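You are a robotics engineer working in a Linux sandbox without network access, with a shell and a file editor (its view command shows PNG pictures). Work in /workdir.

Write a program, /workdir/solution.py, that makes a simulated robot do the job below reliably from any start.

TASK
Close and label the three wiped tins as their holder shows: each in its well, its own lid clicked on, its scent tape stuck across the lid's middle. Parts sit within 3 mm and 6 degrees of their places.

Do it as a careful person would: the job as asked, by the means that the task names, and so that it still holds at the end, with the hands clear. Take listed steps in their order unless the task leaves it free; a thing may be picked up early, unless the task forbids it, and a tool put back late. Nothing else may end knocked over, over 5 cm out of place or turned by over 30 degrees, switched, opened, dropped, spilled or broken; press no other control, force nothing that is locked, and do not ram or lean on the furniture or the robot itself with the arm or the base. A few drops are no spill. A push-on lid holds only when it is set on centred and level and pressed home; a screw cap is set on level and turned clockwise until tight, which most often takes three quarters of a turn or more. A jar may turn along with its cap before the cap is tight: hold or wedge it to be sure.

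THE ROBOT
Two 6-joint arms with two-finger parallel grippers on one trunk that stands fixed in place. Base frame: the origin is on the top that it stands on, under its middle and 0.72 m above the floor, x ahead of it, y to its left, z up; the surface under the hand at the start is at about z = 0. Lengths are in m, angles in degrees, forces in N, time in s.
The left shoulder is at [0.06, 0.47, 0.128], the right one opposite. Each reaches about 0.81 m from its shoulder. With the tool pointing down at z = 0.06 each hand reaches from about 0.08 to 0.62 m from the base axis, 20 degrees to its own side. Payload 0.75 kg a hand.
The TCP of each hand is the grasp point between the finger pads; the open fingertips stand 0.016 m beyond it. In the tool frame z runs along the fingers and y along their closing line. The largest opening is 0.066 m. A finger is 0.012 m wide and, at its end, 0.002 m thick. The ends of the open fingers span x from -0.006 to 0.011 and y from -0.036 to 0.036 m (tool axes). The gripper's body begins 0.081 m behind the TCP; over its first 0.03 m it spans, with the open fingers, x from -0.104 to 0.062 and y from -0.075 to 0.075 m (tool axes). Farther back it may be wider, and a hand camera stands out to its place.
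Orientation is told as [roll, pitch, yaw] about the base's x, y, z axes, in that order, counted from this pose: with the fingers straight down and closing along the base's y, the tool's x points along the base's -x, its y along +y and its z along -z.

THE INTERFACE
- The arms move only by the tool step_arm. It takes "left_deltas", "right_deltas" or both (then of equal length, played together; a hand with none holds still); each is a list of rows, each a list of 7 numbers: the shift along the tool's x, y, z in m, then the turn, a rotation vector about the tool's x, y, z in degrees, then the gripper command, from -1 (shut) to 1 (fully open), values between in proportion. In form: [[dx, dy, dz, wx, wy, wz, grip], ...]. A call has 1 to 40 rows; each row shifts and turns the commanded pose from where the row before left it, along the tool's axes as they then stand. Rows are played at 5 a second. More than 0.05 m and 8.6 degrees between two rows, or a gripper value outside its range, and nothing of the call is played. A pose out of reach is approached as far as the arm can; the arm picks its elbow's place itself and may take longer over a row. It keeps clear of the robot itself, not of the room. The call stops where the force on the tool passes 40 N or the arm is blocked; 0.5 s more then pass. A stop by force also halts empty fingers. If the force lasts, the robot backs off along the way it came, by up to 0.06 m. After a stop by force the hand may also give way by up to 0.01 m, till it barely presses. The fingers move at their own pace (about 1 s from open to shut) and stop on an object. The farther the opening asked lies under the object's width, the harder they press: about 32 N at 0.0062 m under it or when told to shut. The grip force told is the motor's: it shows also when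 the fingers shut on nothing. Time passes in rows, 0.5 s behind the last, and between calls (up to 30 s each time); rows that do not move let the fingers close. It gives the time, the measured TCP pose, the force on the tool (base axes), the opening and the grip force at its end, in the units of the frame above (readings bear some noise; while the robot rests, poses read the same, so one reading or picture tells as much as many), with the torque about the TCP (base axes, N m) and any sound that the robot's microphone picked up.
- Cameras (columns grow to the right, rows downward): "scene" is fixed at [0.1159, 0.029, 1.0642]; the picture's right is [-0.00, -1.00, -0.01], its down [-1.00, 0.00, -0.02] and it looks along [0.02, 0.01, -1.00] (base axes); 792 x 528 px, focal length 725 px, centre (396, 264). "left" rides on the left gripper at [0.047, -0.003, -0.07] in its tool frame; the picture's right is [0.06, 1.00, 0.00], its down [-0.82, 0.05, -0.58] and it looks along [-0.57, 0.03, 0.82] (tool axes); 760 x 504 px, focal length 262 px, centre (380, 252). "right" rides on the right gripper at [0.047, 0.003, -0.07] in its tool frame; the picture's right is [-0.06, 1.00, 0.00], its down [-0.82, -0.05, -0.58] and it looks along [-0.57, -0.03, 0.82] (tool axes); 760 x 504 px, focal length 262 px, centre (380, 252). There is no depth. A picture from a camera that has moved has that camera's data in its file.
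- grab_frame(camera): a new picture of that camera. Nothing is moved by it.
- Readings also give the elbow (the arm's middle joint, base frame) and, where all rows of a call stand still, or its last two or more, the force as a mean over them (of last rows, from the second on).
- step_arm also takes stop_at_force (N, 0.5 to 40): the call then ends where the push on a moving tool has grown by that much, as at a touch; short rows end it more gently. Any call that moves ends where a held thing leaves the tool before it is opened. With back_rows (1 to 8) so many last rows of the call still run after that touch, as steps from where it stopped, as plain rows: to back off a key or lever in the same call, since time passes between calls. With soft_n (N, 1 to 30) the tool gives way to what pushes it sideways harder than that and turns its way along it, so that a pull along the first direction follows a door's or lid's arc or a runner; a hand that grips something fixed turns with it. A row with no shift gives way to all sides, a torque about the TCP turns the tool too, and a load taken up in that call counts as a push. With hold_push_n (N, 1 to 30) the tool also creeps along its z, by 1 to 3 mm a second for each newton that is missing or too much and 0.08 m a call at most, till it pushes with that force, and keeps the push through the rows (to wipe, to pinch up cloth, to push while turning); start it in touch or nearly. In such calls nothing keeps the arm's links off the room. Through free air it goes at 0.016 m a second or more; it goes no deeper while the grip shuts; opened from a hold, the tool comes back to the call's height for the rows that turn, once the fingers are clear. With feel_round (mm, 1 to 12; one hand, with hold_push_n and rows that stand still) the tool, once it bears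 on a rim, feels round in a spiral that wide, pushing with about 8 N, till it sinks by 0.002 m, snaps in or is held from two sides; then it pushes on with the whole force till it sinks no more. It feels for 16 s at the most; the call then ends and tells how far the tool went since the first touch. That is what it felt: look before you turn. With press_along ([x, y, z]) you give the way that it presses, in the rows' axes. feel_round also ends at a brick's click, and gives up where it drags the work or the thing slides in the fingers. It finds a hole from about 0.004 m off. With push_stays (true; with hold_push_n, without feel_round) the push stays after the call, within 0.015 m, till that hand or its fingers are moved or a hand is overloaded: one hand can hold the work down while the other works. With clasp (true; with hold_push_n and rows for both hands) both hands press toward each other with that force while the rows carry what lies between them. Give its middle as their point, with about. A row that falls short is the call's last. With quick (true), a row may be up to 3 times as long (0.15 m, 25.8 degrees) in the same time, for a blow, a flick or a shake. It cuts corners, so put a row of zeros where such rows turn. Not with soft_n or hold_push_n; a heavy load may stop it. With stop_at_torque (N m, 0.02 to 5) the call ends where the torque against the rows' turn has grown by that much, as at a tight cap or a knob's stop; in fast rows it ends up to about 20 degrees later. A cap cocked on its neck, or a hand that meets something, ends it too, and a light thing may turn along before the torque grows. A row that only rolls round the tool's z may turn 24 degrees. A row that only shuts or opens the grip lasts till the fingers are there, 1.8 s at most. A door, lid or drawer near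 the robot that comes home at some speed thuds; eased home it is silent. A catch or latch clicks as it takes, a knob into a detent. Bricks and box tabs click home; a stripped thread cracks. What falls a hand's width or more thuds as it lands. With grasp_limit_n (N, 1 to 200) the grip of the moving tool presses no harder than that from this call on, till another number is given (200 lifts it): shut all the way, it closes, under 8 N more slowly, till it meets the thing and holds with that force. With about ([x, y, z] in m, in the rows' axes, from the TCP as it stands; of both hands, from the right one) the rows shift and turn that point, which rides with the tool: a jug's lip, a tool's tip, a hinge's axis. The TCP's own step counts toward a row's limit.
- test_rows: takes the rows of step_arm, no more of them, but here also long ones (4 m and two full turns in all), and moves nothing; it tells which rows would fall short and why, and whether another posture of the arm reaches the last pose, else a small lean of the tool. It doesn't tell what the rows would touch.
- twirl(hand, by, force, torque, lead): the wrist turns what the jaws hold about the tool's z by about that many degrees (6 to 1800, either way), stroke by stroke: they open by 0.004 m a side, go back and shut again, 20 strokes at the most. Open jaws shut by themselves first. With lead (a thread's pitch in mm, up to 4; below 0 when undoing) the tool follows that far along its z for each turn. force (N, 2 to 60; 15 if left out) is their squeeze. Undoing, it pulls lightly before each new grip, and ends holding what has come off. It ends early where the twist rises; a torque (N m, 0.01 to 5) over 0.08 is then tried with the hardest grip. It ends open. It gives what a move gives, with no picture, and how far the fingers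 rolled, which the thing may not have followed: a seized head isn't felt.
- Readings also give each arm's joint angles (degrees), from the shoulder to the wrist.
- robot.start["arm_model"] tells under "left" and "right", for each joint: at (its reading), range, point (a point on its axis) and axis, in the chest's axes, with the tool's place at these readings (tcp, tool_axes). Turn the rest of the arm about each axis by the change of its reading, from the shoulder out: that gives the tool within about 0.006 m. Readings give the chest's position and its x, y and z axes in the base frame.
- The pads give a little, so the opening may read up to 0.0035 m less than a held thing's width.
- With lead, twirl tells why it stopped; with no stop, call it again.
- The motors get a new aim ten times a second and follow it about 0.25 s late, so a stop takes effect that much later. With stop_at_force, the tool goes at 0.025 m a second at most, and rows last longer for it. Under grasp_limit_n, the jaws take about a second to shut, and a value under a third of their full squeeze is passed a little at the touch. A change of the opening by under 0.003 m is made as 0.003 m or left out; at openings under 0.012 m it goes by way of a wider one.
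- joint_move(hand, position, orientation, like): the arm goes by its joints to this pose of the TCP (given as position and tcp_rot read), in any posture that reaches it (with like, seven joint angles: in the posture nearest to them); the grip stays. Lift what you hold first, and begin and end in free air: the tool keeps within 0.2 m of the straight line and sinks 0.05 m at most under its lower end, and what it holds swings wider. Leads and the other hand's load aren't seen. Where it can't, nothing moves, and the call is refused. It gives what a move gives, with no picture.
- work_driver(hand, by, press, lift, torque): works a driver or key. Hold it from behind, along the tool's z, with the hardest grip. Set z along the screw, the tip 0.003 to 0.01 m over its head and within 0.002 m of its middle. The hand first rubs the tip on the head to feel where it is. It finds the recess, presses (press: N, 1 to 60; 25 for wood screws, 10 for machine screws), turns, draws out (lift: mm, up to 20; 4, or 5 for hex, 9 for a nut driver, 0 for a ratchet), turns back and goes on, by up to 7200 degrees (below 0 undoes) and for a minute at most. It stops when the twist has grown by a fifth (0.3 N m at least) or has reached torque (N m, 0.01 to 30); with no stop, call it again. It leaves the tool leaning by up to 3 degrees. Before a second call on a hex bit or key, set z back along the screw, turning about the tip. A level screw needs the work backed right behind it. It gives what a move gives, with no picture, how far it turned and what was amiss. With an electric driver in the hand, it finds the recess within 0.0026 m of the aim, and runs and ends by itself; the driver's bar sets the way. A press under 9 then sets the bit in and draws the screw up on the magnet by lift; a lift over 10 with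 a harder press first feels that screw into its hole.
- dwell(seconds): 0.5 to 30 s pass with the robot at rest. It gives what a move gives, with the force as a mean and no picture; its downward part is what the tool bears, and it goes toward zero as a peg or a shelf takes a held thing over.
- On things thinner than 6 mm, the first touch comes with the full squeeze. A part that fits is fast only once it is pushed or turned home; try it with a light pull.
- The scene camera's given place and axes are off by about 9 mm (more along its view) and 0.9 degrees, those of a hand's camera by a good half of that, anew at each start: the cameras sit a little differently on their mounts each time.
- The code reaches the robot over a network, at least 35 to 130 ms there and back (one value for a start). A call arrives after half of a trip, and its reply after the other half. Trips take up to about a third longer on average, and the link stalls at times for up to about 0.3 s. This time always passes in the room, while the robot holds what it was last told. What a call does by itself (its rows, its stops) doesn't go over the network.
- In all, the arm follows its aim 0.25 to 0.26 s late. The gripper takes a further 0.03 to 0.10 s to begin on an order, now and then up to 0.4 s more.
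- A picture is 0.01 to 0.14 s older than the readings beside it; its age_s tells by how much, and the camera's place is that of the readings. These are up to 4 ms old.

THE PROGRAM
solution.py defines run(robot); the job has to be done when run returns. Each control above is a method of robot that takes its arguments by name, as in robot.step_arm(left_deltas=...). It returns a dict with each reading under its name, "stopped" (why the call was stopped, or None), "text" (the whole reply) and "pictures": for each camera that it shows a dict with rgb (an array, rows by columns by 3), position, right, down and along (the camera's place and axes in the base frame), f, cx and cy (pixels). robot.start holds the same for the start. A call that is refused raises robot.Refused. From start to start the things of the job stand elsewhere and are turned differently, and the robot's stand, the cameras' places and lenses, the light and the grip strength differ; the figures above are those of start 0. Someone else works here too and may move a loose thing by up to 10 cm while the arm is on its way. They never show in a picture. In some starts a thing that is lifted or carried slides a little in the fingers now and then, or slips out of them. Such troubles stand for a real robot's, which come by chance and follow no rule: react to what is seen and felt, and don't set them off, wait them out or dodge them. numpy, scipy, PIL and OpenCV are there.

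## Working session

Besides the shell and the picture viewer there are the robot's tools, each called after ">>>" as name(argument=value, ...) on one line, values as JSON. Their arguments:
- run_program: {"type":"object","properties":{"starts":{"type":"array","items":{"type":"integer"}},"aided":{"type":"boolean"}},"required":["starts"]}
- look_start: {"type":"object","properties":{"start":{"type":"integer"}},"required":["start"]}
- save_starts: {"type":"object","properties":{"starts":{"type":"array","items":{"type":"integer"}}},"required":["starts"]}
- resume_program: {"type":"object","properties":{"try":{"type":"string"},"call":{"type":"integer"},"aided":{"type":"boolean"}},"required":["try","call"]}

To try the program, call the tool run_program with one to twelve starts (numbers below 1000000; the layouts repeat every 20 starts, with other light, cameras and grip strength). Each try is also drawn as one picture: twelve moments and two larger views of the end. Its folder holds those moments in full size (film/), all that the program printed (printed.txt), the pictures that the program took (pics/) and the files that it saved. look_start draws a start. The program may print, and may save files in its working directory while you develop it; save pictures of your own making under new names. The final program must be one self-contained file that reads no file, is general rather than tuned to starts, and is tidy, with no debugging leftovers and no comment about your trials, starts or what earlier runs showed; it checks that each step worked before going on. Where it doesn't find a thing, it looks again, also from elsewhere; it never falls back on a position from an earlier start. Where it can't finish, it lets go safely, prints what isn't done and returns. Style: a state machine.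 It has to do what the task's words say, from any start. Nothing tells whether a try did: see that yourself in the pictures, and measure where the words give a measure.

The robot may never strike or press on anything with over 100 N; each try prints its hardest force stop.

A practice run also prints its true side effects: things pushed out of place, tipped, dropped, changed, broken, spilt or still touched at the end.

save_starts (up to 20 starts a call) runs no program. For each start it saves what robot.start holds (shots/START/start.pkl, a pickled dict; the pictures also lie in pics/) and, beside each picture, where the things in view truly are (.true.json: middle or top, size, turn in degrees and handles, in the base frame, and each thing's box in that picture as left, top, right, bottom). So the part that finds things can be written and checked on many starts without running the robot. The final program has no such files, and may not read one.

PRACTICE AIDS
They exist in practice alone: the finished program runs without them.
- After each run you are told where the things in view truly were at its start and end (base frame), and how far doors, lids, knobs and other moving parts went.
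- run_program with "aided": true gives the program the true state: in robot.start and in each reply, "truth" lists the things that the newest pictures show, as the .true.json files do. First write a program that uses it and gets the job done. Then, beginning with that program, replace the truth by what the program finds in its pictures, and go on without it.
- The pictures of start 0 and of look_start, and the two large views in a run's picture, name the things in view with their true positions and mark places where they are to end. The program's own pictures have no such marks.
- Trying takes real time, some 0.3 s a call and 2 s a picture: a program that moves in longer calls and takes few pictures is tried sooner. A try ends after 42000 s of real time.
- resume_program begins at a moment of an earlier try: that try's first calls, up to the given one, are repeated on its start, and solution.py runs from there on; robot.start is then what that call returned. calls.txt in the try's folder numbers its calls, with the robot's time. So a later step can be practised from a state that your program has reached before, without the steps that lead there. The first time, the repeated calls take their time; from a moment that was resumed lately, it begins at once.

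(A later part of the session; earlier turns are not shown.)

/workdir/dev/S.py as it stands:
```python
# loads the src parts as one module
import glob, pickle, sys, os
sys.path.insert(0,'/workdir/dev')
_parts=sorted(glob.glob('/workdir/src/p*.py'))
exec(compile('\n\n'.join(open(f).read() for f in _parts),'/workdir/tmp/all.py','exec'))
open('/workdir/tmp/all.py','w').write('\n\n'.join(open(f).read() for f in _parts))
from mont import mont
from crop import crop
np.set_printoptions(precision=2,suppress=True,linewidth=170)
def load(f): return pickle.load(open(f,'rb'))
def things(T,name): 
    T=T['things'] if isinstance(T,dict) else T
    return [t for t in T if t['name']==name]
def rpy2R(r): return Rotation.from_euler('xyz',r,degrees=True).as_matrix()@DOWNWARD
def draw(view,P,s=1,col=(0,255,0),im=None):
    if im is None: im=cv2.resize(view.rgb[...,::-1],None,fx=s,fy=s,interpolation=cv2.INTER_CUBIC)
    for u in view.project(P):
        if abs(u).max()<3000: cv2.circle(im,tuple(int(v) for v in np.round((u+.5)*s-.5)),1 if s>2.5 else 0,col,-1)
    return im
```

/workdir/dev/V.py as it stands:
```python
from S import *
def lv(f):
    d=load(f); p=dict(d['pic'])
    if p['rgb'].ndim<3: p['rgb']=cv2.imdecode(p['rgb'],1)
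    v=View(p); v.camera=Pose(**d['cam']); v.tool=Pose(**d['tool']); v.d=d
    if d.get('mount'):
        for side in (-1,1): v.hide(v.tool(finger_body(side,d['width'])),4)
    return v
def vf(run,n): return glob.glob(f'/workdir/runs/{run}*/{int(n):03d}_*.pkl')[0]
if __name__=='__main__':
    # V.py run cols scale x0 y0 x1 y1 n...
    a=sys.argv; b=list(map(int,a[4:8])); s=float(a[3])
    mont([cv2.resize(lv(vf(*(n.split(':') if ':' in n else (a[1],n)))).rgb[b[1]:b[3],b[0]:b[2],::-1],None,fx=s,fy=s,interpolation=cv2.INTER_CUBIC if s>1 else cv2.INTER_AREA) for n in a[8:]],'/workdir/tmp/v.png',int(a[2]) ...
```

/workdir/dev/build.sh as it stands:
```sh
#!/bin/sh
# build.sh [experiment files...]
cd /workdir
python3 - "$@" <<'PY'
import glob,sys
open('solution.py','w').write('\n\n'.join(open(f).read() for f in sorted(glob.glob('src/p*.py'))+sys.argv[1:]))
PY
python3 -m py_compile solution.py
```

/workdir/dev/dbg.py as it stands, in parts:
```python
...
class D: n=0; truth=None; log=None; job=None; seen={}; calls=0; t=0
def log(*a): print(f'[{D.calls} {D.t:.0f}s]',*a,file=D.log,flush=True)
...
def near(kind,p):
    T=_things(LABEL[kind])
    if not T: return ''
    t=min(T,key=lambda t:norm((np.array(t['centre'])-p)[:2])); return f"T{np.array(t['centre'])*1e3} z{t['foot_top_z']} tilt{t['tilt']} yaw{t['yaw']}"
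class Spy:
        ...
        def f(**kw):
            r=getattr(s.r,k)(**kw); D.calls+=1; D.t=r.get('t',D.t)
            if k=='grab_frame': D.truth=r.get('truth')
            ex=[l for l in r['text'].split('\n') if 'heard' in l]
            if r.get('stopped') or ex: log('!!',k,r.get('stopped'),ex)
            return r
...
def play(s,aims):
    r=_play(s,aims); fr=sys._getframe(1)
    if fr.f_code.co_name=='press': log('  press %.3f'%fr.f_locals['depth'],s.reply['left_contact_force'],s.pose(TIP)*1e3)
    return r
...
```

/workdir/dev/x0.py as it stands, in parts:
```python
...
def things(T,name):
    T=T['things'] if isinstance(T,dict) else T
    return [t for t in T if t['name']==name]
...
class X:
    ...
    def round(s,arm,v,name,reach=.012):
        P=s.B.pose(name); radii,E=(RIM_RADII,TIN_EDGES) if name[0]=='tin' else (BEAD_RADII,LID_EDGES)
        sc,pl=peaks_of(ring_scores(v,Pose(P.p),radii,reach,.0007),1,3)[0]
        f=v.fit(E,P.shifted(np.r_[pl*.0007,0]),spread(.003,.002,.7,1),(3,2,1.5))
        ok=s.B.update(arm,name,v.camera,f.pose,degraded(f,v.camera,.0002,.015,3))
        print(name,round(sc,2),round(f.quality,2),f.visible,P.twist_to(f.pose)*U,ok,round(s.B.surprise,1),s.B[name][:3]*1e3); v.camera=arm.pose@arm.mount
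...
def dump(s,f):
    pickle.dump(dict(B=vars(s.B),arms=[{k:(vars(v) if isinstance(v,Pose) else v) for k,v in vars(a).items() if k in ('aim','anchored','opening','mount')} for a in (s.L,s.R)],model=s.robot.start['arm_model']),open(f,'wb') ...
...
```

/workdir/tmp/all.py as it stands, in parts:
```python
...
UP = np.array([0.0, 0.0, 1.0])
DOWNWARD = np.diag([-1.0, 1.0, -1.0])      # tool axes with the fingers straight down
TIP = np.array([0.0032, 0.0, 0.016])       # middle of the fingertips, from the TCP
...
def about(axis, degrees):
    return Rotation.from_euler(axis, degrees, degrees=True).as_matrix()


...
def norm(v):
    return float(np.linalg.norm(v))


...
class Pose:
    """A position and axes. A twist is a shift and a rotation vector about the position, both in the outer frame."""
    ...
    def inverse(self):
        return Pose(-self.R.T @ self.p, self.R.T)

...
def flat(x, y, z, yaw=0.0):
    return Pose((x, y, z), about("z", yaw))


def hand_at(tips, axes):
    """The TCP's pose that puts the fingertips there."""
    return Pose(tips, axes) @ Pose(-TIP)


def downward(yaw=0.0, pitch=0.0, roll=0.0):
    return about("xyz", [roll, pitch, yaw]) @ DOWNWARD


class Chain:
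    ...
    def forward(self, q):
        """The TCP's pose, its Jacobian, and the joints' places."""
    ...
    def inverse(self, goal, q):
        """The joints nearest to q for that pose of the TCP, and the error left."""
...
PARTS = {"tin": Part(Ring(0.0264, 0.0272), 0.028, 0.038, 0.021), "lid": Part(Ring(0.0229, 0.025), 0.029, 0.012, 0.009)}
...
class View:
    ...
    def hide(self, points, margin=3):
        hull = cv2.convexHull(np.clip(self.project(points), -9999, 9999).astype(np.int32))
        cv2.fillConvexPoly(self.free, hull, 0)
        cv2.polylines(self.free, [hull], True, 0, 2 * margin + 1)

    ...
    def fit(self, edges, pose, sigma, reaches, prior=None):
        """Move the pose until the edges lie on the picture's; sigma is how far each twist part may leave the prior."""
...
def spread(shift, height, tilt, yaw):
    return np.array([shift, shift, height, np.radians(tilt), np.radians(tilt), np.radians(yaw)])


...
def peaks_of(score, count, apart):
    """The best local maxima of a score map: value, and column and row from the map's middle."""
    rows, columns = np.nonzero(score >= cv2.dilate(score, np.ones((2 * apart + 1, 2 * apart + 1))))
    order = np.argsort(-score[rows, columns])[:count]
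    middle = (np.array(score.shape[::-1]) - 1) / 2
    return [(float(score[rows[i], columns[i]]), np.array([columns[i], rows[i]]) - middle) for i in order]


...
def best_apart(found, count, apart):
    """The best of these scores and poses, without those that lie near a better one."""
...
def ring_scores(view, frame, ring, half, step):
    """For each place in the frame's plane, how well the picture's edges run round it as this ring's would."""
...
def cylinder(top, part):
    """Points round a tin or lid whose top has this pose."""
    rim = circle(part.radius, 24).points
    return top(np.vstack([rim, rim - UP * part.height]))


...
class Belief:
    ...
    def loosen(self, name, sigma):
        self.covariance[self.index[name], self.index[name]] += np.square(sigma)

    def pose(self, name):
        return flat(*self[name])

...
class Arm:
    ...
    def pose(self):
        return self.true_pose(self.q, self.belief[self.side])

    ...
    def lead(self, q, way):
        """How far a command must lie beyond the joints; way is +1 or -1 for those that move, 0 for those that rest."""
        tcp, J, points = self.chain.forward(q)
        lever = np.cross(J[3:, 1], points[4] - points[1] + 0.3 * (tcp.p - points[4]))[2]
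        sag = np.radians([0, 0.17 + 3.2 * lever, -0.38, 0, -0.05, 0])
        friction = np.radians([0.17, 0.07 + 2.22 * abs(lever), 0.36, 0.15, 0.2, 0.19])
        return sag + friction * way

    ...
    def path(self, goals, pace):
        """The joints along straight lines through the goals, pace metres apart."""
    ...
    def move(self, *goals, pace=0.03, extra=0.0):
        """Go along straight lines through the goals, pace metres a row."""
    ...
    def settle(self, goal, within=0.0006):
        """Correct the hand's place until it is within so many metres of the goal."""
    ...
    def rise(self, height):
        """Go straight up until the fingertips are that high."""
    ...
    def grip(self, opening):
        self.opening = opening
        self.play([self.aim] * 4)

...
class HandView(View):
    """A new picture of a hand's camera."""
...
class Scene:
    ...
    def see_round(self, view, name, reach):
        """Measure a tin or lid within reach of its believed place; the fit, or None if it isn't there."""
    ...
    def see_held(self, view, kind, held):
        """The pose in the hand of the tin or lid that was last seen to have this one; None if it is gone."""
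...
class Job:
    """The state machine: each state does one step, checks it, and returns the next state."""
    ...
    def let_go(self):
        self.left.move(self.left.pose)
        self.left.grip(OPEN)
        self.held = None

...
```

>>> resume_program(try="016_start0", call=134, aided=true)

```text
start 0: the program ran to its end; ended at 413 s after 200 calls; force stops 0; side effects: wiped gold lid is still touched; picture: runs/020_start0/film.png
truly, at the start (base frame, m): tin holder middle [0.263, 0.105, 0.011], turned -88.0 degrees; wiped tin middle [0.339, 0.393, 0.023], turned -86.0 degrees; scent tape middle [0.253, -0.18, 0.07], turned 5.0 degrees; wiped tin middle [0.344, 0.317, 0.023], turned -86.0 degrees; scent tape middle [0.249, -0.084, 0.07], turned -2.0 degrees; wiped tin middle [0.334, 0.469, 0.023], turned -86.0 degrees; scent tape middle [0.251, -0.132, 0.07], turned 3.0 degrees; push lid middle [0.264, 0.312, 0.01], turned -86.0 degrees; push lid middle [0.254, 0.464, 0.01], turned -86.0 degrees; push lid middle [0.259, 0.388, 0.01], turned -86.0 degrees; tape block middle [0.278, -0.131, 0.035], turned -88.0 degrees; paper tissue middle [0.415, -0.087, 0.0], its own corners [[0.343, -0.074, 0.0], [0.397, -0.158, 0.0], [0.487, -0.101, 0.0], [0.433, -0.017, 0.0]], 100% lying open; crumpled tissue middle [0.355, 0.224, 0.009], its own corners [[0.328, 0.26, 0.006], [0.334, 0.197, 0.0], [0.382, 0.194, 0.0], [0.376, 0.249, 0.001]], 61% lying open; scale light button middle [0.462, 0.033, 0.024], slid to -0.0 (shut 0.0, open 0.001); lighter middle [0.444, 0.268, 0.006], turned -60.0 degrees; scale tare button middle [0.46, 0.05, 0.024], slid to -0.0 (shut 0.0, open 0.001)
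truly, at the end (base frame, m): tin holder middle [0.251, 0.076, 0.011], turned -85.0 degrees; wiped tin middle [0.256, 0.156, 0.029], turned 7.0 degrees; scent tape middle [0.253, -0.18, 0.07], turned 5.0 degrees; wiped tin middle [0.264, 0.077, 0.029], turned -29.0 degrees; scent tape middle [0.249, -0.084, 0.07], turned -2.0 degrees; wiped tin middle [0.272, -0.002, 0.029], turned -29.0 degrees; scent tape middle [0.251, -0.132, 0.07], turned 3.0 degrees; push lid middle [0.262, 0.157, 0.057], turned -19.0 degrees; push lid middle [0.254, 0.464, 0.01], turned -86.0 degrees; push lid middle [0.259, 0.388, 0.01], turned -86.0 degrees; crumpled tissue middle [0.355, 0.224, 0.009], its own corners [[0.328, 0.26, 0.006], [0.334, 0.197, 0.0], [0.382, 0.194, 0.0], [0.376, 0.249, 0.001]], 61% lying open; lighter middle [0.444, 0.268, 0.006], turned -60.0 degrees; scale power button middle [0.457, 0.067, 0.024], slid to -0.0 (shut 0.0, open 0.001); lighter button middle [0.467, 0.24, 0.006], slid to -0.0 (shut 0.0, open 0.004); scale tare button middle [0.46, 0.05, 0.024], slid to -0.0 (shut 0.0, open 0.001); fresh tissue middle [0.329, -0.4, 0.001], its own corners [[0.28, -0.345, 0.001], [0.27, -0.444, 0.0], [0.373, -0.455, 0.0], [0.382, -0.356, 0.0]], 100% lying open
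truly, parts that move: scale light button slides from 0 (shut) to 1 (open) mm: -0 at the start, -0 to -0 on the way, -0 at the end; scale tare button slides from 0 (shut) to 1 (open) mm: -0 at the start, -0 to -0 on the way, -0 at the end; lighter button slides from 0 (shut) to 4 (open) mm: -0 at the start, -0 to -0 on the way, -0 at the end; scale power button slides from 0 (shut) to 1 (open) mm: -0 at the start, -0 to -0 on the way, -0 at the end
something keeps the left hand from [0.3 0.2 0.1]
[60, 53, 60, 60, 53, 54, 61, 61, 58, 52, 53, 61, 61]
```

```bash
cd /workdir && grep -A1 TRIAL runs/020_start0/log.txt | grep -v '^--' | cut -c1-230
```

```text
[136 171s] TRIAL 18 (0, 0) True held tilt 1.0
  in [ 4.3 -0.7 -3.8]  pulled [-0.4 -1.5 -3.3]  level [-3.1 -2.6  1.2]  down [-3.  -3.5  0.6] [ 3. -0. 20.] T[271. 180.  54.] z[0.048, 0.06] tilt0 tin T[272. 184.  29.]  tilt0
[147 185s] TRIAL 18 (1.2, 0) True held tilt 1.7
  in [ 6.  -0.7 -3.5]  pulled [-0.6 -0.9 -4.1]  level [-2.7 -2.   0.2]  down [-2.1 -1.4 -7. ] [2. 1. 6.] T[271. 182.  46.] z[0.04, 0.053] tilt1 tin T[271. 183.  30.]  tilt1
[163 205s] TRIAL 18 (0, -1.2) True held tilt 1.9
  in [ 3.8 -1.6 -4.4]  pulled [-0.5 -1.4 -3.3]  level [-4.1 -3.4  1. ]  down [-4.6 -4.5  0.8] [ 1.  1. 23.] T[270. 177.  54.] z[0.048, 0.06] tilt0 tin T[272. 182.  29.]  tilt0
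[177 223s] TRIAL 18 (-1.2, 0) True held tilt 2.7
  in [ 2.8 -0.1 -4.2]  pulled [-1.3 -1.  -3.6]  level [-1.3 -1.   1.1]  down [-1.3 -1.7  0.6] [ 3.  7. 20.] T[272. 181.  53.] z[0.047, 0.06] tilt1 tin T[271. 182.  29.]  tilt0
[193 243s] TRIAL 18 (0, 1.2) True held tilt 3.5
  in [ 3.6  1.4 -4.3]  pulled [-1.7 -0.6 -4.3]  level [-6.  -0.6 -3.5]  down [-4.6 -0.6 -6.2] [ 2. -0.  5.] T[268. 179.  47.] z[0.041, 0.053] tilt1 tin T[268. 180.  30.]  tilt3
[206 259s] TRIAL 18 (1, 1) True held tilt 4.4
  in [ 4.5  0.7 -4.3]  pulled [-1.6 -0.7 -3.5]  level [-4.9 -0.9 -3.1]  down [-4. -1. -6.] [ 3. -1.  6.] T[267. 178.  47.] z[0.04, 0.053] tilt1 tin T[268. 178.  30.]  tilt2
[220 277s] TRIAL 18 (-1, -1) True held tilt 4.8
  in [ 3.6 -0.9 -4.4]  pulled [-1.5 -2.5 -2.7]  level [-5.7 -4.5  1.8]  down [-6.  -5.   1.9] [-4.  6. 16.] T[266. 172.  55.] z[0.048, 0.062] tilt1 tin T[266. 175.  29.]  tilt1
[233 294s] TRIAL 18 (1, -1) True held tilt 4.7
  in [ 4.9 -1.4 -4.1]  pulled [-0.3 -3.  -2.9]  level [-4.6 -4.3  1.6]  down [-4.8 -5.   1.6] [ 1.  2. 21.] T[265. 169.  55.] z[0.048, 0.062] tilt1 tin T[266. 172.  29.] ] tilt
[249 313s] TRIAL 18 (-1, 1) True held tilt 5.1
  in [ 3.3 -0.1 -3.4]  pulled [-3.3 -1.8 -4. ]  level [-6.2 -2.9 -0.6]  down [-5.1 -4.1 -1. ] [-1.  3. 14.] T[264. 167.  52.] z[0.045, 0.059] tilt2 tin T[264. 168.  32.] ] tilt
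[265 333s] TRIAL 12 (0, 0) True held tilt 4.5
  in [ 4.3 -1.9 -2.8]  pulled [-2.7 -2.6 -2.1]  level [-3.8 -2.7  0.5]  down [-4.9 -2.7 -7.6] [-1.  2.  2.] T[262. 166.  46.] z[0.039, 0.052] tilt1 tin T[262. 166.  29.] 8] til
[281 351s] TRIAL 12 (1.2, 0) True held tilt 4.2
  in [ 4.6 -0.2 -3.8]  pulled [-1.3 -2.4 -3.4]  level [-4.2 -2.7 -2. ]  down [-4.7 -2.6 -6.8] [ 2. -1.  5.] T[259. 162.  46.] z[0.04, 0.053] tilt1 tin T[260. 162.  30.] 9] til
[294 367s] TRIAL 12 (0, -1.2) True held tilt 4.2
  in [ 3.6 -2.1 -2.2]  pulled [-2.  -3.1 -1.6]  level [-4.2 -5.   1.5]  down [-4.3 -5.4  1.6] [ 3. -0. 23.] T[259. 156.  55.] z[0.048, 0.062] tilt2 tin T[258. 159.  29.] 8] til
[310 385s] TRIAL 12 (-1.2, 0) True held tilt 4.1
  in [ 2.7 -1.4 -2.1]  pulled [-3.7 -2.7 -1.5]  level [-5.5 -2.7  1.4]  down [-5.7 -3.   1.4] [-2.  6. 19.] T[255. 154.  54.] z[0.048, 0.061] tilt1 tin T[256. 156.  29.] 8] til
[326 404s] TRIAL 12 (0, 1.2) True held tilt 5.0
[334 413s] end [('tin', 0), ('tin', 1), ('tin', 2)] {}
```

```bash
cd /workdir && cat > dev/e12.py <<'EOF'
RESUME='/workdir/runs/016_start0/state_0134_cap.pkl'
def cap(s):
    arm,tin=s.left,('tin',s.name[1]); res=[]
    try:
     for TILT,P1,P2,SG in ((13,.0025,.0035,-1),):
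      for e in ((0,0),(1.2,0),(0,-.7),(-1.2,0),(0,.7),(0,0),(0,-1.3),(0,1.3),(0,0),(1,1),(-1,-1),(1,-1),(-1,1),(0,0),(0,2),(0,-2)):
        d=s.belief.pose(tin).p-arm.chain.points[0]; yaw=np.degrees(np.arctan2(d[1],d[0]))
        hand_for=lambda top: flat(*top,yaw)@s.held.inverse()
        arm.move(hand_for(s.belief.pose(tin).p+flat(0,0,0,yaw)((.045,0,.056))))
        view=HandView(arm); s.held=s.scene.see_held(view,'lid',s.held); view.hide(cylinder(arm.pose@s.held,PARTS['lid']))
        s.belief.loosen(tin,[.005,.005,0,0]); ok=s.scene.see_round(view,tin,.01)
        F0=flat(*s.belief.pose(tin).p+UP*.002,yaw); F=F0@Pose((e[0]/1e3,e[1]/1e3,0))
        def lid(out,depth,tilt): return F@Pose((SG*(.0275+out),0,-.002-depth),about('y',SG*tilt))@Pose((-SG*.0275,0,.012))@s.held.inverse()
        def rep(tag,pic=True):
            P=F0.inverse()@arm.pose@s.held@Pose((SG*.0275,0,-.012))
            if pic: s.robot.grab_frame(camera='left')
            print(' ',tag,(P.p-(SG*.0275,0,-.002))*1e3,*([np.round(arm.reply['left_contact_force']),near('lid',F.p)[:17],near('lid',F.p).split('tilt')[1][:2],'tin',near('tin',F.p)[:17],near('tin',F.p).split('tilt')[1][:2]] if pic else []),end='\n' if pic else '',file=D.log)
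        log('TRIAL',TILT,e,bool(ok),'held tilt %.1f'%Pose(R=s.held.R@DOWNWARD).tilt)
        arm.move(lid(.006,-.012,TILT),lid(.006,-.003,TILT),pace=.015); arm.settle(lid(.006,-.002,TILT),.0007); arm.move(lid(.005,.0035,TILT),pace=.003);  rep('in',0)
        arm.move(lid(-P1,.0035,TILT),pace=.002); rep('pulled',0)
        arm.move(lid(-P2,.0035,0),pace=.008); rep('level',0)
        arm.move(lid(-P2+.001,.007,0),pace=.002); rep('down')
        res.append(int((arm.pose@s.held).p[2]*1e3))
        arm.rise(.07)
    except Trouble as t: print(t)
    print(res)
    return None
Job.cap=cap
EOF
dev/build.sh dev/dbg.py dev/e12.py
```

```text
(no output)
```

>>> resume_program(try="016_start0", call=134, aided=true)

```text
start 0: the program ran to its end; ended at 433 s after 229 calls; force stops 0; side effects: wiped gold lid is still touched; picture: runs/021_start0/film.png
truly, at the start (base frame, m): tin holder middle [0.263, 0.105, 0.011], turned -88.0 degrees; wiped tin middle [0.339, 0.393, 0.023], turned -86.0 degrees; scent tape middle [0.253, -0.18, 0.07], turned 5.0 degrees; wiped tin middle [0.344, 0.317, 0.023], turned -86.0 degrees; scent tape middle [0.249, -0.084, 0.07], turned -2.0 degrees; wiped tin middle [0.334, 0.469, 0.023], turned -86.0 degrees; scent tape middle [0.251, -0.132, 0.07], turned 3.0 degrees; push lid middle [0.264, 0.312, 0.01], turned -86.0 degrees; push lid middle [0.254, 0.464, 0.01], turned -86.0 degrees; push lid middle [0.259, 0.388, 0.01], turned -86.0 degrees; tape block middle [0.278, -0.131, 0.035], turned -88.0 degrees; paper tissue middle [0.415, -0.087, 0.0], its own corners [[0.343, -0.074, 0.0], [0.397, -0.158, 0.0], [0.487, -0.101, 0.0], [0.433, -0.017, 0.0]], 100% lying open; crumpled tissue middle [0.355,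 0.224, 0.009], its own corners [[0.328, 0.26, 0.006], [0.334, 0.197, 0.0], [0.382, 0.194, 0.0], [0.376, 0.249, 0.001]], 61% lying open; scale light button middle [0.462, 0.033, 0.024], slid to -0.0 (shut 0.0, open 0.001); lighter middle [0.444, 0.268, 0.006], turned -60.0 degrees; scale tare button middle [0.46, 0.05, 0.024], slid to -0.0 (shut 0.0, open 0.001)
truly, at the end (base frame, m): tin holder middle [0.277, 0.067, 0.011], turned -94.0 degrees; wiped tin middle [0.295, 0.146, 0.029], turned -36.0 degrees; scent tape middle [0.251, -0.184, 0.07], turned 3.0 degrees; wiped tin middle [0.289, 0.066, 0.029], turned -39.0 degrees; scent tape middle [0.251, -0.088, 0.07], turned -4.0 degrees; wiped tin middle [0.283, -0.012, 0.029], turned -39.0 degrees; scent tape middle [0.251, -0.136, 0.07], turned 1.0 degrees; push lid middle [0.294, 0.143, 0.072], turned -97.0 degrees; push lid middle [0.254, 0.464, 0.01], turned -86.0 degrees; push lid middle [0.259, 0.388, 0.01], turned -86.0 degrees; crumpled tissue middle [0.355, 0.224, 0.009], its own corners [[0.328, 0.26, 0.006], [0.334, 0.197, 0.0], [0.382, 0.194, 0.0], [0.376, 0.249, 0.001]], 61% lying open; scale power button middle [0.457, 0.067, 0.024], slid to -0.0 (shut 0.0, open 0.001); scale tare button middle [0.46, 0.05, 0.024], slid to -0.0 (shut 0.0, open 0.001); scale light button middle [0.462, 0.033, 0.024], slid to -0.0 (shut 0.0, open 0.001); lighter middle [0.444, 0.268, 0.006], turned -60.0 degrees; lighter button middle [0.467, 0.24, 0.006], slid to -0.0 (shut 0.0, open 0.004)
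truly, parts that move: scale light button slides from 0 (shut) to 1 (open) mm: -0 at the start, -0 to -0 on the way, -0 at the end; scale tare button slides from 0 (shut) to 1 (open) mm: -0 at the start, -0 to -0 on the way, -0 at the end; lighter button slides from 0 (shut) to 4 (open) mm: -0 at the start, -0 to -0 on the way, -0 at the end; scale power button slides from 0 (shut) to 1 (open) mm: -0 at the start, -0 to -0 on the way, -0 at the end
[53, 52, 53, 53, 54, 52, 54, 54, 53, 53, 54, 53, 53, 52, 53, 54]
```

```bash
cd /workdir && grep -A1 TRIAL runs/021_start0/log.txt | grep -v '^--' | cut -c1-230
```

```text
[136 169s] TRIAL 13 (0, 0) True held tilt 0.7
  in [-4.2 -0.5 -3. ]  pulled [ 1.9 -0.4 -3.7]  level [ 3.3  0.2 -4.6]  down [ 3.2 -0.3 -6.8] [-5.  6.  5.] T[274. 182.  46.] 5  tin T[274. 183.  29.] 1 
[152 188s] TRIAL 13 (1.2, 0) True held tilt 3.2
  in [-2.6 -0.1 -4. ]  pulled [ 3.  -0.8 -3.6]  level [ 4.7  0.6 -5. ]  down [ 4.9 -0.  -7.3] [ 2. -1.  6.] T[277. 179.  46.] 3  tin T[277. 180.  29.] 1 
[168 206s] TRIAL 13 (0, -0.7) True held tilt 5.4
  in [-4.1 -1.4 -4.4]  pulled [ 1.7 -1.1 -4.3]  level [ 4.2 -0.4 -4.1]  down [ 4.  -1.4 -6.7] [ 6. -7. -1.] T[278. 176.  47.] 2  tin T[278. 177.  29.] 1 
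[180 220s] TRIAL 13 (-1.2, 0) True held tilt 7.2
  in [-5.1  0.3 -3.5]  pulled [ 1.2  0.2 -4.8]  level [ 2.5 -0.2 -3.2]  down [ 1.3 -0.6 -7. ] [-2.  1.  4.] T[279. 175.  46.] 4  tin T[279. 175.  29.] 0 
[196 239s] TRIAL 13 (0, 0.7) True held tilt 10.9
  in [-5.3  0.6 -5.5]  pulled [ 2.7 -0.3 -5.2]  level [ 4.8 -0.5 -4.2]  down [ 3.9 -0.  -5.9] [ 6. -9. -1.] T[281. 174.  47.] 4  tin T[281. 174.  29.] 0 
[212 257s] TRIAL 13 (0, 0) True held tilt 14.1
  in [-4.6  0.  -4.8]  pulled [ 2.7 -0.6 -4.4]  level [ 4.1 -1.4 -4.9]  down [ 3.5 -0.7 -7.6] [-2.  1.  5.] T[282. 172.  46.] 2  tin T[282. 172.  29.] 0 
[222 269s] TRIAL 13 (0, -1.3) True held tilt 15.9
  in [-5.  -1.7 -4. ]  pulled [ 2.6 -0.6 -5.4]  level [ 4.  -2.5 -4.5]  down [ 4.1 -1.5 -5.5] [ 3. -2.  3.] T[282. 168.  48.] 3  tin T[282. 168.  29.] 0 
[233 283s] TRIAL 13 (0, 1.3) True held tilt 18.2
  in [-4.7  0.4 -5.2]  pulled [ 2.6  0.9 -4.7]  level [ 3.9  0.1 -4.9]  down [ 4.2  0.3 -5.6] [ 1. -4.  3.] T[284. 165.  48.] 2  tin T[284. 165.  29.] 0 
[249 301s] TRIAL 13 (0, 0) True held tilt 20.4
  in [-4.9  0.6 -4.9]  pulled [ 2.1  0.2 -5. ]  level [ 3.7 -1.7 -5. ]  down [ 4.2 -0.8 -6.5] [ 2. -4.  3.] T[285. 161.  47.] 2  tin T[285. 161.  29.] 0 
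[259 313s] TRIAL 13 (1, 1) True held tilt 24.1
  in [-3.3  0.9 -5. ]  pulled [ 3.5  0.5 -5.5]  level [ 5.1  0.4 -5.1]  down [ 4.8  0.6 -7. ] [ 3. -4.  3.] T[289. 156.  47.] 2  tin T[289. 156.  29.] 0 
[272 329s] TRIAL 13 (-1, -1) True held tilt 20.6
  in [-5.8 -1.4 -4.7]  pulled [ 1.6 -0.9 -5.8]  level [ 2.9 -2.4 -5.1]  down [ 2.8 -2.  -5.8] [ 2. -3.  3.] T[288. 153.  47.] 2  tin T[288. 154.  29.] 0 
[287 345s] TRIAL 13 (1, -1) True held tilt 21.5
  in [-2.8 -1.1 -3. ]  pulled [ 3.8 -1.4 -5.5]  level [ 5.1 -1.2 -5.1]  down [ 5.  -1.4 -7.1] [ 5. -8. -1.] T[291. 148.  46.] 3  tin T[290. 149.  30.] 2 
[303 364s] TRIAL 13 (-1, 1) True held tilt 23.1
  in [-5.7  0.5 -4.5]  pulled [ 0.6  1.  -6.5]  level [ 2.9  0.2 -4.8]  down [ 2.4  0.5 -7.1] [ 3. -4.  4.] T[292. 148.  47.] 3  tin T[291. 148.  30.] 1 
[319 382s] TRIAL 13 (0, 0) True held tilt 24.3
  in [-4.4 -0.4 -4.9]  pulled [ 0.8 -0.1 -5.8]  level [ 2.8 -0.9 -4.5]  down [ 2.1 -0.2 -7.4] [-4.  3.  7.] T[293. 146.  46.] 2  tin T[293. 147.  30.] 2 
[333 398s] TRIAL 13 (0, 2) True held tilt 24.9
  in [-4.1  1.6 -4.6]  pulled [ 1.7  1.1 -6.2]  level [ 4.2  0.6 -4.6]  down [ 3.5  1.3 -6.6] [ 5. -6. -1.] T[297. 145.  47.] 2  tin T[296. 146.  30.] 3 
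[349 416s] TRIAL 13 (0, -2) False held tilt 27.5
  in [-4.3 -3.3 -5.4]  pulled [ 2.2 -1.6 -6. ]  level [ 3.7 -1.9 -5.1]  down [ 3.4 -1.9 -6.1] [ 4. -3.  2.] T[294. 143.  49.] 1  tin T[295. 144.  31.] 4 
```

```bash
cd /workdir && cat > dev/e13.py <<'EOF'
RESUME='/workdir/runs/016_start0/state_0134_cap.pkl'
def cap(s):
    arm,tin=s.left,('tin',s.name[1]); TILT,P1,P2,SG=13,.002,.003,-1
    d=s.belief.pose(tin).p-arm.chain.points[0]; yaw=np.degrees(np.arctan2(d[1],d[0]))
    hand_for=lambda top: flat(*top,yaw)@s.held.inverse()
    arm.move(hand_for(s.belief.pose(tin).p+flat(0,0,0,yaw)((.045,0,.056))))
    view=HandView(arm); s.held=s.scene.see_held(view,'lid',s.held); view.hide(cylinder(arm.pose@s.held,PARTS['lid']))
    s.belief.loosen(tin,[.005,.005,0,0]); ok=s.scene.see_round(view,tin,.01)
    F=F0=flat(*s.belief.pose(tin).p+UP*.002,yaw)
    def lid(out,depth,tilt): return F@Pose((SG*(.0275+out),0,-.002-depth),about('y',SG*tilt))@Pose((-SG*.0275,0,.012))@s.held.inverse()
    arm.move(lid(.006,-.012,TILT),lid(.006,-.003,TILT),pace=.015); arm.settle(lid(.006,-.002,TILT),.0007); arm.move(lid(.005,.0035,TILT),pace=.003)
    arm.move(lid(-P1,.0035,TILT),pace=.002); arm.move(lid(-P2,.0035,0),pace=.008); arm.move(lid(-P2+.001,.007,0),pace=.002)
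    REC=[]
    def rep(tag):
        s.robot.grab_frame(camera='left'); J=arm.chain.forward(arm.q)[1]; f=np.array(arm.reply['left_contact_force'])
        tau=J.T@np.r_[f,arm.reply['left_ft_torque']]; REC.append((arm.aim-arm.q,tau))
        print(tag,(F0.inverse()@arm.pose@s.held).p*1e3,f@F0.R,np.degrees(arm.aim-arm.q)*10,tau,arm.snapped,near('lid',F.p)[:17],near('lid',F.p).split('tilt')[1][:2],file=D.log)
    for depth in np.arange(.01,.04,.003):
        q=arm.path([lid(-P2+.001,depth,0)],.05)[-1]
        if not arm.play([q+arm.lead(q,np.sign(q-arm.q)*[0,1,0,0,0,0])]*2): break
        rep('P %.3f'%depth)
        if arm.reply['left_contact_force'][2]>30: break
    s.let_go(); arm.rise(.07); arm.grip(0); axes=downward(yaw); closed=F0.p+F0.R[:,0]*.002
    s.held=Pose(TIP)
    arm.move(hand_at(closed+UP*.008,axes)); arm.settle(hand_at(closed+UP*.005,axes),.001)
    for depth in np.arange(0,.04,.004):
        q=arm.path([hand_at(closed-UP*depth,axes)],.05)[-1]
        if not arm.play([q+arm.lead(q,np.sign(q-arm.q)*[0,1,0,0,0,0])]*2): break
        rep('P %.3f'%depth)
        if arm.reply['left_contact_force'][2]>28: break
    arm.rise(.07); pickle.dump(REC,open('rec.pkl','wb'))
Job.cap=cap
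EOF
dev/build.sh dev/dbg.py dev/e13.py
```

```text
(no output)
```

>>> resume_program(try="016_start0", call=134, aided=true)

```text
start 0: the program ran to its end; ended at 208 s after 48 calls; force stops 0; side effects: none; picture: runs/022_start0/film.png
truly, at the start (base frame, m): tin holder middle [0.263, 0.105, 0.011], turned -88.0 degrees; wiped tin middle [0.339, 0.393, 0.023], turned -86.0 degrees; scent tape middle [0.253, -0.18, 0.07], turned 5.0 degrees; wiped tin middle [0.344, 0.317, 0.023], turned -86.0 degrees; scent tape middle [0.249, -0.084, 0.07], turned -2.0 degrees; wiped tin middle [0.334, 0.469, 0.023], turned -86.0 degrees; scent tape middle [0.251, -0.132, 0.07], turned 3.0 degrees; push lid middle [0.264, 0.312, 0.01], turned -86.0 degrees; push lid middle [0.254, 0.464, 0.01], turned -86.0 degrees; push lid middle [0.259, 0.388, 0.01], turned -86.0 degrees; tape block middle [0.278, -0.131, 0.035], turned -88.0 degrees; paper tissue middle [0.415, -0.087, 0.0], its own corners [[0.343, -0.074, 0.0], [0.397, -0.158, 0.0], [0.487, -0.101, 0.0], [0.433, -0.017, 0.0]], 100% lying open; crumpled tissue middle [0.355, 0.224, 0.009], its own corners [[0.328, 0.26, 0.006], [0.334, 0.197, 0.0], [0.382, 0.194, 0.0], [0.376, 0.249, 0.001]], 61% lying open; scale light button middle [0.462, 0.033, 0.024], slid to -0.0 (shut 0.0, open 0.001); lighter middle [0.444, 0.268, 0.006], turned -60.0 degrees; scale tare button middle [0.46, 0.05, 0.024], slid to -0.0 (shut 0.0, open 0.001)
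truly, at the end (base frame, m): tin holder middle [0.264, 0.103, 0.011], turned -88.0 degrees; wiped tin middle [0.275, 0.182, 0.029], turned -19.0 degrees; scent tape middle [0.253, -0.18, 0.07], turned 5.0 degrees; wiped tin middle [0.276, 0.103, 0.029], turned -33.0 degrees; scent tape middle [0.249, -0.084, 0.07], turned -2.0 degrees; wiped tin middle [0.279, 0.022, 0.029], turned -33.0 degrees; scent tape middle [0.251, -0.132, 0.07], turned 3.0 degrees; push lid middle [0.275, 0.182, 0.044], turned -96.0 degrees; push lid middle [0.254, 0.464, 0.01], turned -86.0 degrees; crumpled tissue middle [0.355, 0.224, 0.009], its own corners [[0.328, 0.26, 0.006], [0.334, 0.197, 0.0], [0.382, 0.194, 0.0], [0.376, 0.249, 0.001]], 61% lying open; lighter middle [0.444, 0.268, 0.006], turned -60.0 degrees; lighter button middle [0.467, 0.24, 0.006], slid to -0.0 (shut 0.0, open 0.004); scale power button middle [0.457, 0.067, 0.024], slid to -0.0 (shut 0.0, open 0.001); scale tare button middle [0.46, 0.05, 0.024], slid to -0.0 (shut 0.0, open 0.001); enamel tray middle [0.299, 0.39, 0.005], turned -86.0 degrees; fresh tissue middle [0.329, -0.4, 0.001], its own corners [[0.28, -0.345, 0.001], [0.27, -0.444, 0.0], [0.373, -0.455, 0.0], [0.382, -0.356, 0.0]], 100% lying open
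truly, parts that move: scale light button slides from 0 (shut) to 1 (open) mm: -0 at the start, -0 to -0 on the way, -0 at the end; scale tare button slides from 0 (shut) to 1 (open) mm: -0 at the start, -0 to -0 on the way, -0 at the end; lighter button slides from 0 (shut) to 4 (open) mm: -0 at the start, -0 to -0 on the way, -0 at the end; scale power button slides from 0 (shut) to 1 (open) mm: -0 at the start, -0 to -0 on the way, -0 at the end
```

```bash
cd /workdir && grep -E '^P |!!' runs/022_start0/log.txt | cut -c1-230
```

```text
P 0.010 [ 3.7 -0.3  2.7] [ 1.3  1.3 11.6] [-0.3 -0.2  0.8 -0.3 -4.2 -0.1] [-0.5 -3.9 -3.  -0.1  0.2  0.1] False T[275. 182.  46.] 4 
P 0.013 [ 3.9 -0.1  1.8] [-0.5  0.1 14.3] [-0.4  2.8  1.3  0.7 -5.7 -0.5] [-0.  -4.8 -3.   0.1  0.6  0. ] False T[275. 182.  45.] 3 
[147 182s] !! step_arm None ['heard: snap']
P 0.016 [ 3.8 -0.2  0.8] [-7.5 -0.9 14.7] [-0.5  5.4  1.7  0.6 -7.8 -0.4] [ 0.2 -4.7 -0.9  0.3  1.8  0. ] True T[275. 182.  44.] 2 
P 0.019 [ 3.8 -0.2  0.6] [-6.8 -0.1 19.8] [ -0.5   8.3   3.8   0.6 -12.8  -0.4] [-0.  -6.2 -2.   0.   2.   0.1] True T[275. 182.  44.] 2 
P 0.022 [ 4.1 -0.2 -0.2] [-8.1 -0.1 23.4] [ -0.5  11.3   4.5   0.5 -14.5  -0.2] [ 0.1 -7.4 -2.4 -0.   2.4  0. ] True T[275. 182.  44.] 2 
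P 0.025 [ 4.5 -0.  -1.4] [-10.3  -0.2  26. ] [ -0.2  13.8   5.    0.4 -15.5   0.4] [ 0.1 -8.2 -2.3 -0.   2.8  0. ] True T[275. 182.  44.] 1 
P 0.028 [ 6.2  0.2 -6.5] [-3.6  0.1 21.2] [ 0.3 10.9  4.6  0.1 -9.2  1.5] [-0.  -7.  -3.5 -0.   1.3 -0. ] True T[275. 182.  44.] 1 
P 0.031 [ 7.   0.4 -9.3] [-3.7 -0.2 22.1] [ 0.3 11.3  4.6  0.9 -7.6  0.3] [-0.  -7.3 -3.6  0.2  1.4  0.1] True T[275. 182.  44.] 1 
P 0.034 [  7.7   0.2 -11.9] [-5.1 -0.5 22.4] [-0.1 10.8  6.4  0.8 -8.8  0.2] [ 0.1 -7.4 -3.2  0.2  1.6  0. ] True T[275. 182.  44.] 1 
P 0.037 [  8.3   0.5 -18.2] [ 0.  -0.3 17.5] [ 0.4  4.7  7.8  0.7 -7.2  1. ] [ 0.2 -6.1 -3.9  0.   0.5 -0. ] True T[275. 183.  44.] 0 
P 0.000 [ 4.3 -0.5  0.9] [-0.6  0.1  3.4] [-1.2 -3.1  0.8  1.1 -1.4 -2.3] [-0.  -0.9 -0.3  0.1  0.5  0. ] True T[275. 183.  44.] 0 
P 0.004 [ 5.1 -0.7  0.1] [ 1.4  0.  15.2] [-1.6 -0.1  3.7  0.9 -5.3 -2.4] [ 0.  -5.1 -3.9  0.1  0.3 -0. ] True T[275. 182.  44.] 0 
P 0.008 [ 5.1 -0.7  0.1] [-3.2  0.2 22.4] [ -1.6   4.4   6.2   0.9 -11.3  -2.4] [-0.2 -7.3 -3.9  0.2  1.5  0.1] True T[275. 182.  44.] 0 
P 0.012 [ 5.3 -0.8  0.2] [-4.7  0.6 29.7] [ -1.5  11.3   5.4   0.7 -12.4  -2. ] [-0.3 -9.7 -5.2  0.1  1.9  0.1] True T[275. 182.  44.] 0 
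```

```bash
cd /workdir && cat > dev/h1.py <<'EOF'
from V import *
import time
run=sys.argv[1]
for n0 in map(int,sys.argv[2:]):
    views=[lv(vf(run,n0+i)) for i in range(3)]
    T=sum([things(v.d['truth'],k) for v in views for k in ('wiped tin','push lid')],[])
    T=list({(t['name'],tuple(t['centre'])):t for t in T}.values())
    centre=views[1].tool.p-(0.03,0,0)
    for kind in PARTS:
        part=PARTS[kind]; found=[]
        for floor in (0.004,0.01,0.04,.046) if kind=='lid' else (0.004,0.01):
            frame = flat(*centre[:2], floor + part.height)
            agreed = np.sort([ring_scores(view, frame, part.ring, 0.22, 0.001) for view in views], 0)[-2]
            found += [(score, frame @ Pose((*place * 0.001, 0))) for score, place in peaks_of(agreed, 8, 10) if score > 0.35]
        print(n0,kind)
        for score,pose in best_apart(found,9,.01):
            fits=[v.fit(part.ring,pose,spread(.002,.001,.5,1),(3,2,2)) for v in views]
            t=min(T,key=lambda t:norm((np.array(t['centre'])+(.01,0,0)-pose.p)[:2]))
            d=norm((np.array(t['centre'])+(.01,0,0)-pose.p)[:2])
            print('  %.2f'%score,np.round(pose.p*1e3),' '.join('%.2f/%2d/%.1f/%+.0f'%(f.quality,f.visible,norm((f.pose.p-pose.p)[:2])*1e3,(f.pose.p-pose.p)[2]*1e3) for f in fits), (t['name'],t['foot_top_z'][1],t['tilt'],round(d*1e3)) if d<.02 else '')
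EOF
python3 dev/h1.py 016 9 31 57
```

```text
9 tin
  0.80 [355. 314.  42.] 0.88/34/0.1/-0 0.78/70/0.3/-0 0.83/90/1.2/-0 ('wiped tin', 0.042, 0, 3)
  0.71 [348. 466.  42.] 0.76/90/0.7/-1 0.86/78/0.9/-0 0.85/36/1.6/+0 ('wiped tin', 0.042, 0, 5)
  0.63 [272. 324.  42.] 0.24/90/0.6/-0 0.12/90/0.6/+0 0.19/90/0.4/+0 ('push lid', 0.016, 0, 12)
  0.62 [260. 457.  42.] 0.22/90/1.5/+0 0.21/90/0.7/+0 0.11/90/0.8/-0 ('push lid', 0.016, 0, 8)
  0.61 [267. 445.  42.] 0.11/90/1.1/+0 0.10/90/1.1/+0 0.22/90/1.2/-0 ('push lid', 0.016, 0, 19)
  0.59 [269. 312.  42.] 0.09/90/0.9/-0 0.26/90/1.1/+0 0.00/90/0.0/+0 ('push lid', 0.016, 0, 5)
  0.58 [270. 378.  42.] 0.10/90/1.0/+0 0.10/90/0.8/+0 0.24/90/1.9/-0 ('push lid', 0.016, 0, 10)
  0.55 [351. 392.  42.] 0.85/34/1.9/+0 0.78/90/1.5/-1 0.71/44/0.5/+0 ('wiped tin', 0.042, 0, 2)
9 lid
  0.78 [270. 387.  16.] 0.77/90/1.1/+0 0.69/90/1.3/-1 0.80/90/1.8/+0 ('push lid', 0.016, 0, 1)
  0.78 [267. 464.  16.] 0.86/90/1.6/+0 0.75/90/1.1/+0 0.68/90/0.9/+0 ('push lid', 0.016, 0, 3)
  0.74 [273. 314.  22.] 0.55/90/0.9/-1 0.32/90/1.3/-0 0.28/90/1.0/+0 ('push lid', 0.016, 0, 2)
  0.62 [349. 316.  52.] 0.49/36/2.6/-1 0.36/71/0.8/+0 0.35/90/0.5/+0 ('wiped tin', 0.042, 0, 5)
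  0.60 [283. 190.  22.] 0.30/61/1.0/+0 0.41/90/1.0/+0 0.31/90/0.8/+0 
  0.52 [265. 442.  52.] 0.08/90/0.6/-0 0.10/90/0.8/+0 0.26/90/0.6/-0 
  0.50 [502. 326.  58.] 0.00/33/0.0/+0 0.39/90/0.6/+0 0.38/90/0.7/+0 
  0.50 [269. 328.  52.] 0.13/90/0.6/-0 0.08/90/0.7/-0 0.11/90/0.8/-0 ('push lid', 0.016, 0, 17)
  0.50 [344. 465.  52.] 0.41/90/1.5/+0 0.23/76/0.9/-0 0.53/37/2.9/-1 ('wiped tin', 0.042, 0, 4)
31 tin
  0.87 [285. 105.  48.] 0.84/90/1.0/-0 0.79/90/0.9/+0 0.84/90/1.0/+0 ('wiped tin', 0.048, 0, 1)
  0.79 [288.  24.  48.] 0.83/68/1.7/-0 0.85/90/1.4/-0 0.73/90/1.5/+1 ('wiped tin', 0.048, 0, 1)
  0.76 [288. 188.  48.] 0.27/90/1.7/-0 0.38/90/0.9/+0 0.44/90/0.8/-0 ('push lid', 0.062, 13, 6)
  0.62 [269. 366.  42.] 0.09/90/1.0/+0 0.10/90/0.6/+0 0.22/79/1.6/-0 
  0.50 [268. 346.  48.] 0.08/90/0.7/-0 0.16/90/1.0/+0 0.24/90/0.7/-0 
31 lid
  0.72 [272. 391.  16.] 0.82/90/1.0/-1 0.80/90/1.0/+0 0.74/90/1.0/+0 ('push lid', 0.016, 0, 4)
  0.70 [284. 108.  58.] 0.11/90/2.0/-0 0.40/90/0.5/+0 0.21/90/0.7/+0 ('wiped tin', 0.048, 0, 4)
  0.68 [284. 184.  58.] 0.25/90/0.2/+0 0.49/90/1.2/-0 0.33/90/0.7/+0 ('wiped tin', 0.048, 0, 1)
  0.60 [288.  24.  52.] 0.00/64/0.2/+0 0.22/90/1.2/-0 0.24/90/0.4/+0 ('wiped tin', 0.048, 0, 1)
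  0.54 [266. 358.  52.] 0.14/90/1.0/-0 0.25/90/0.7/+0 0.06/72/0.0/-0 
  0.50 [269. 342.  52.] 0.00/90/0.0/+0 0.18/90/1.0/-0 0.21/90/0.9/+0 
  0.42 [504. 316.  58.] 0.31/90/1.1/+0 0.50/58/2.1/-0 0.00/ 0/0.0/+0 
  0.41 [281.  55.  58.] 0.30/90/1.3/+0 0.20/90/0.7/-0 0.13/90/0.8/+0 
  0.40 [294. 194.  22.] 0.09/90/0.4/+0 0.18/90/1.3/-0 0.13/90/0.2/+0 ('push lid', 0.062, 13, 14)
57 tin
  0.87 [283. 187.  48.] 0.34/90/1.7/+0 0.36/90/0.7/+1 0.33/90/0.7/+0 ('wiped tin', 0.048, 0, 2)
  0.80 [286.  25.  48.] 0.76/90/0.3/+0 0.76/90/0.4/+1 0.77/90/0.6/+1 ('wiped tin', 0.048, 0, 3)
  0.72 [287. 107.  48.] 0.49/90/1.0/+0 0.37/90/0.7/+0 0.46/90/1.2/-0 ('wiped tin', 0.048, 0, 2)
  0.36 [455.  43.  42.] 0.00/ 0/0.0/+0 0.29/90/0.5/-0 0.25/90/0.8/-0 
57 lid
  0.79 [280. 186.  52.] 0.68/90/1.6/-1 0.83/90/0.9/-1 0.69/90/1.2/-1 ('wiped tin', 0.048, 0, 2)
  0.68 [287.  26.  16.] 0.20/90/0.5/+0 0.33/90/0.6/+0 0.41/90/1.2/+0 ('wiped tin', 0.048, 0, 2)
  0.67 [283. 106.  58.] 0.41/90/0.4/-1 0.69/90/1.0/-1 0.41/90/1.4/-0 ('wiped tin', 0.048, 0, 3)
  0.44 [290. 193.  22.] 0.17/90/0.9/-0 0.12/90/0.9/-0 0.23/90/1.2/-0 ('wiped tin', 0.048, 0, 11)
  0.43 [288. 207.  22.] 0.14/90/0.8/+0 0.17/90/0.7/+0 0.29/90/0.7/+0 
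  0.38 [479.  35.  22.] 0.00/ 0/0.0/+0 0.26/90/2.0/+0 0.28/90/1.9/+0 
  0.37 [465.  35.  16.] 0.00/ 0/0.0/+0 0.26/90/1.6/-0 0.25/90/1.5/-0 
```

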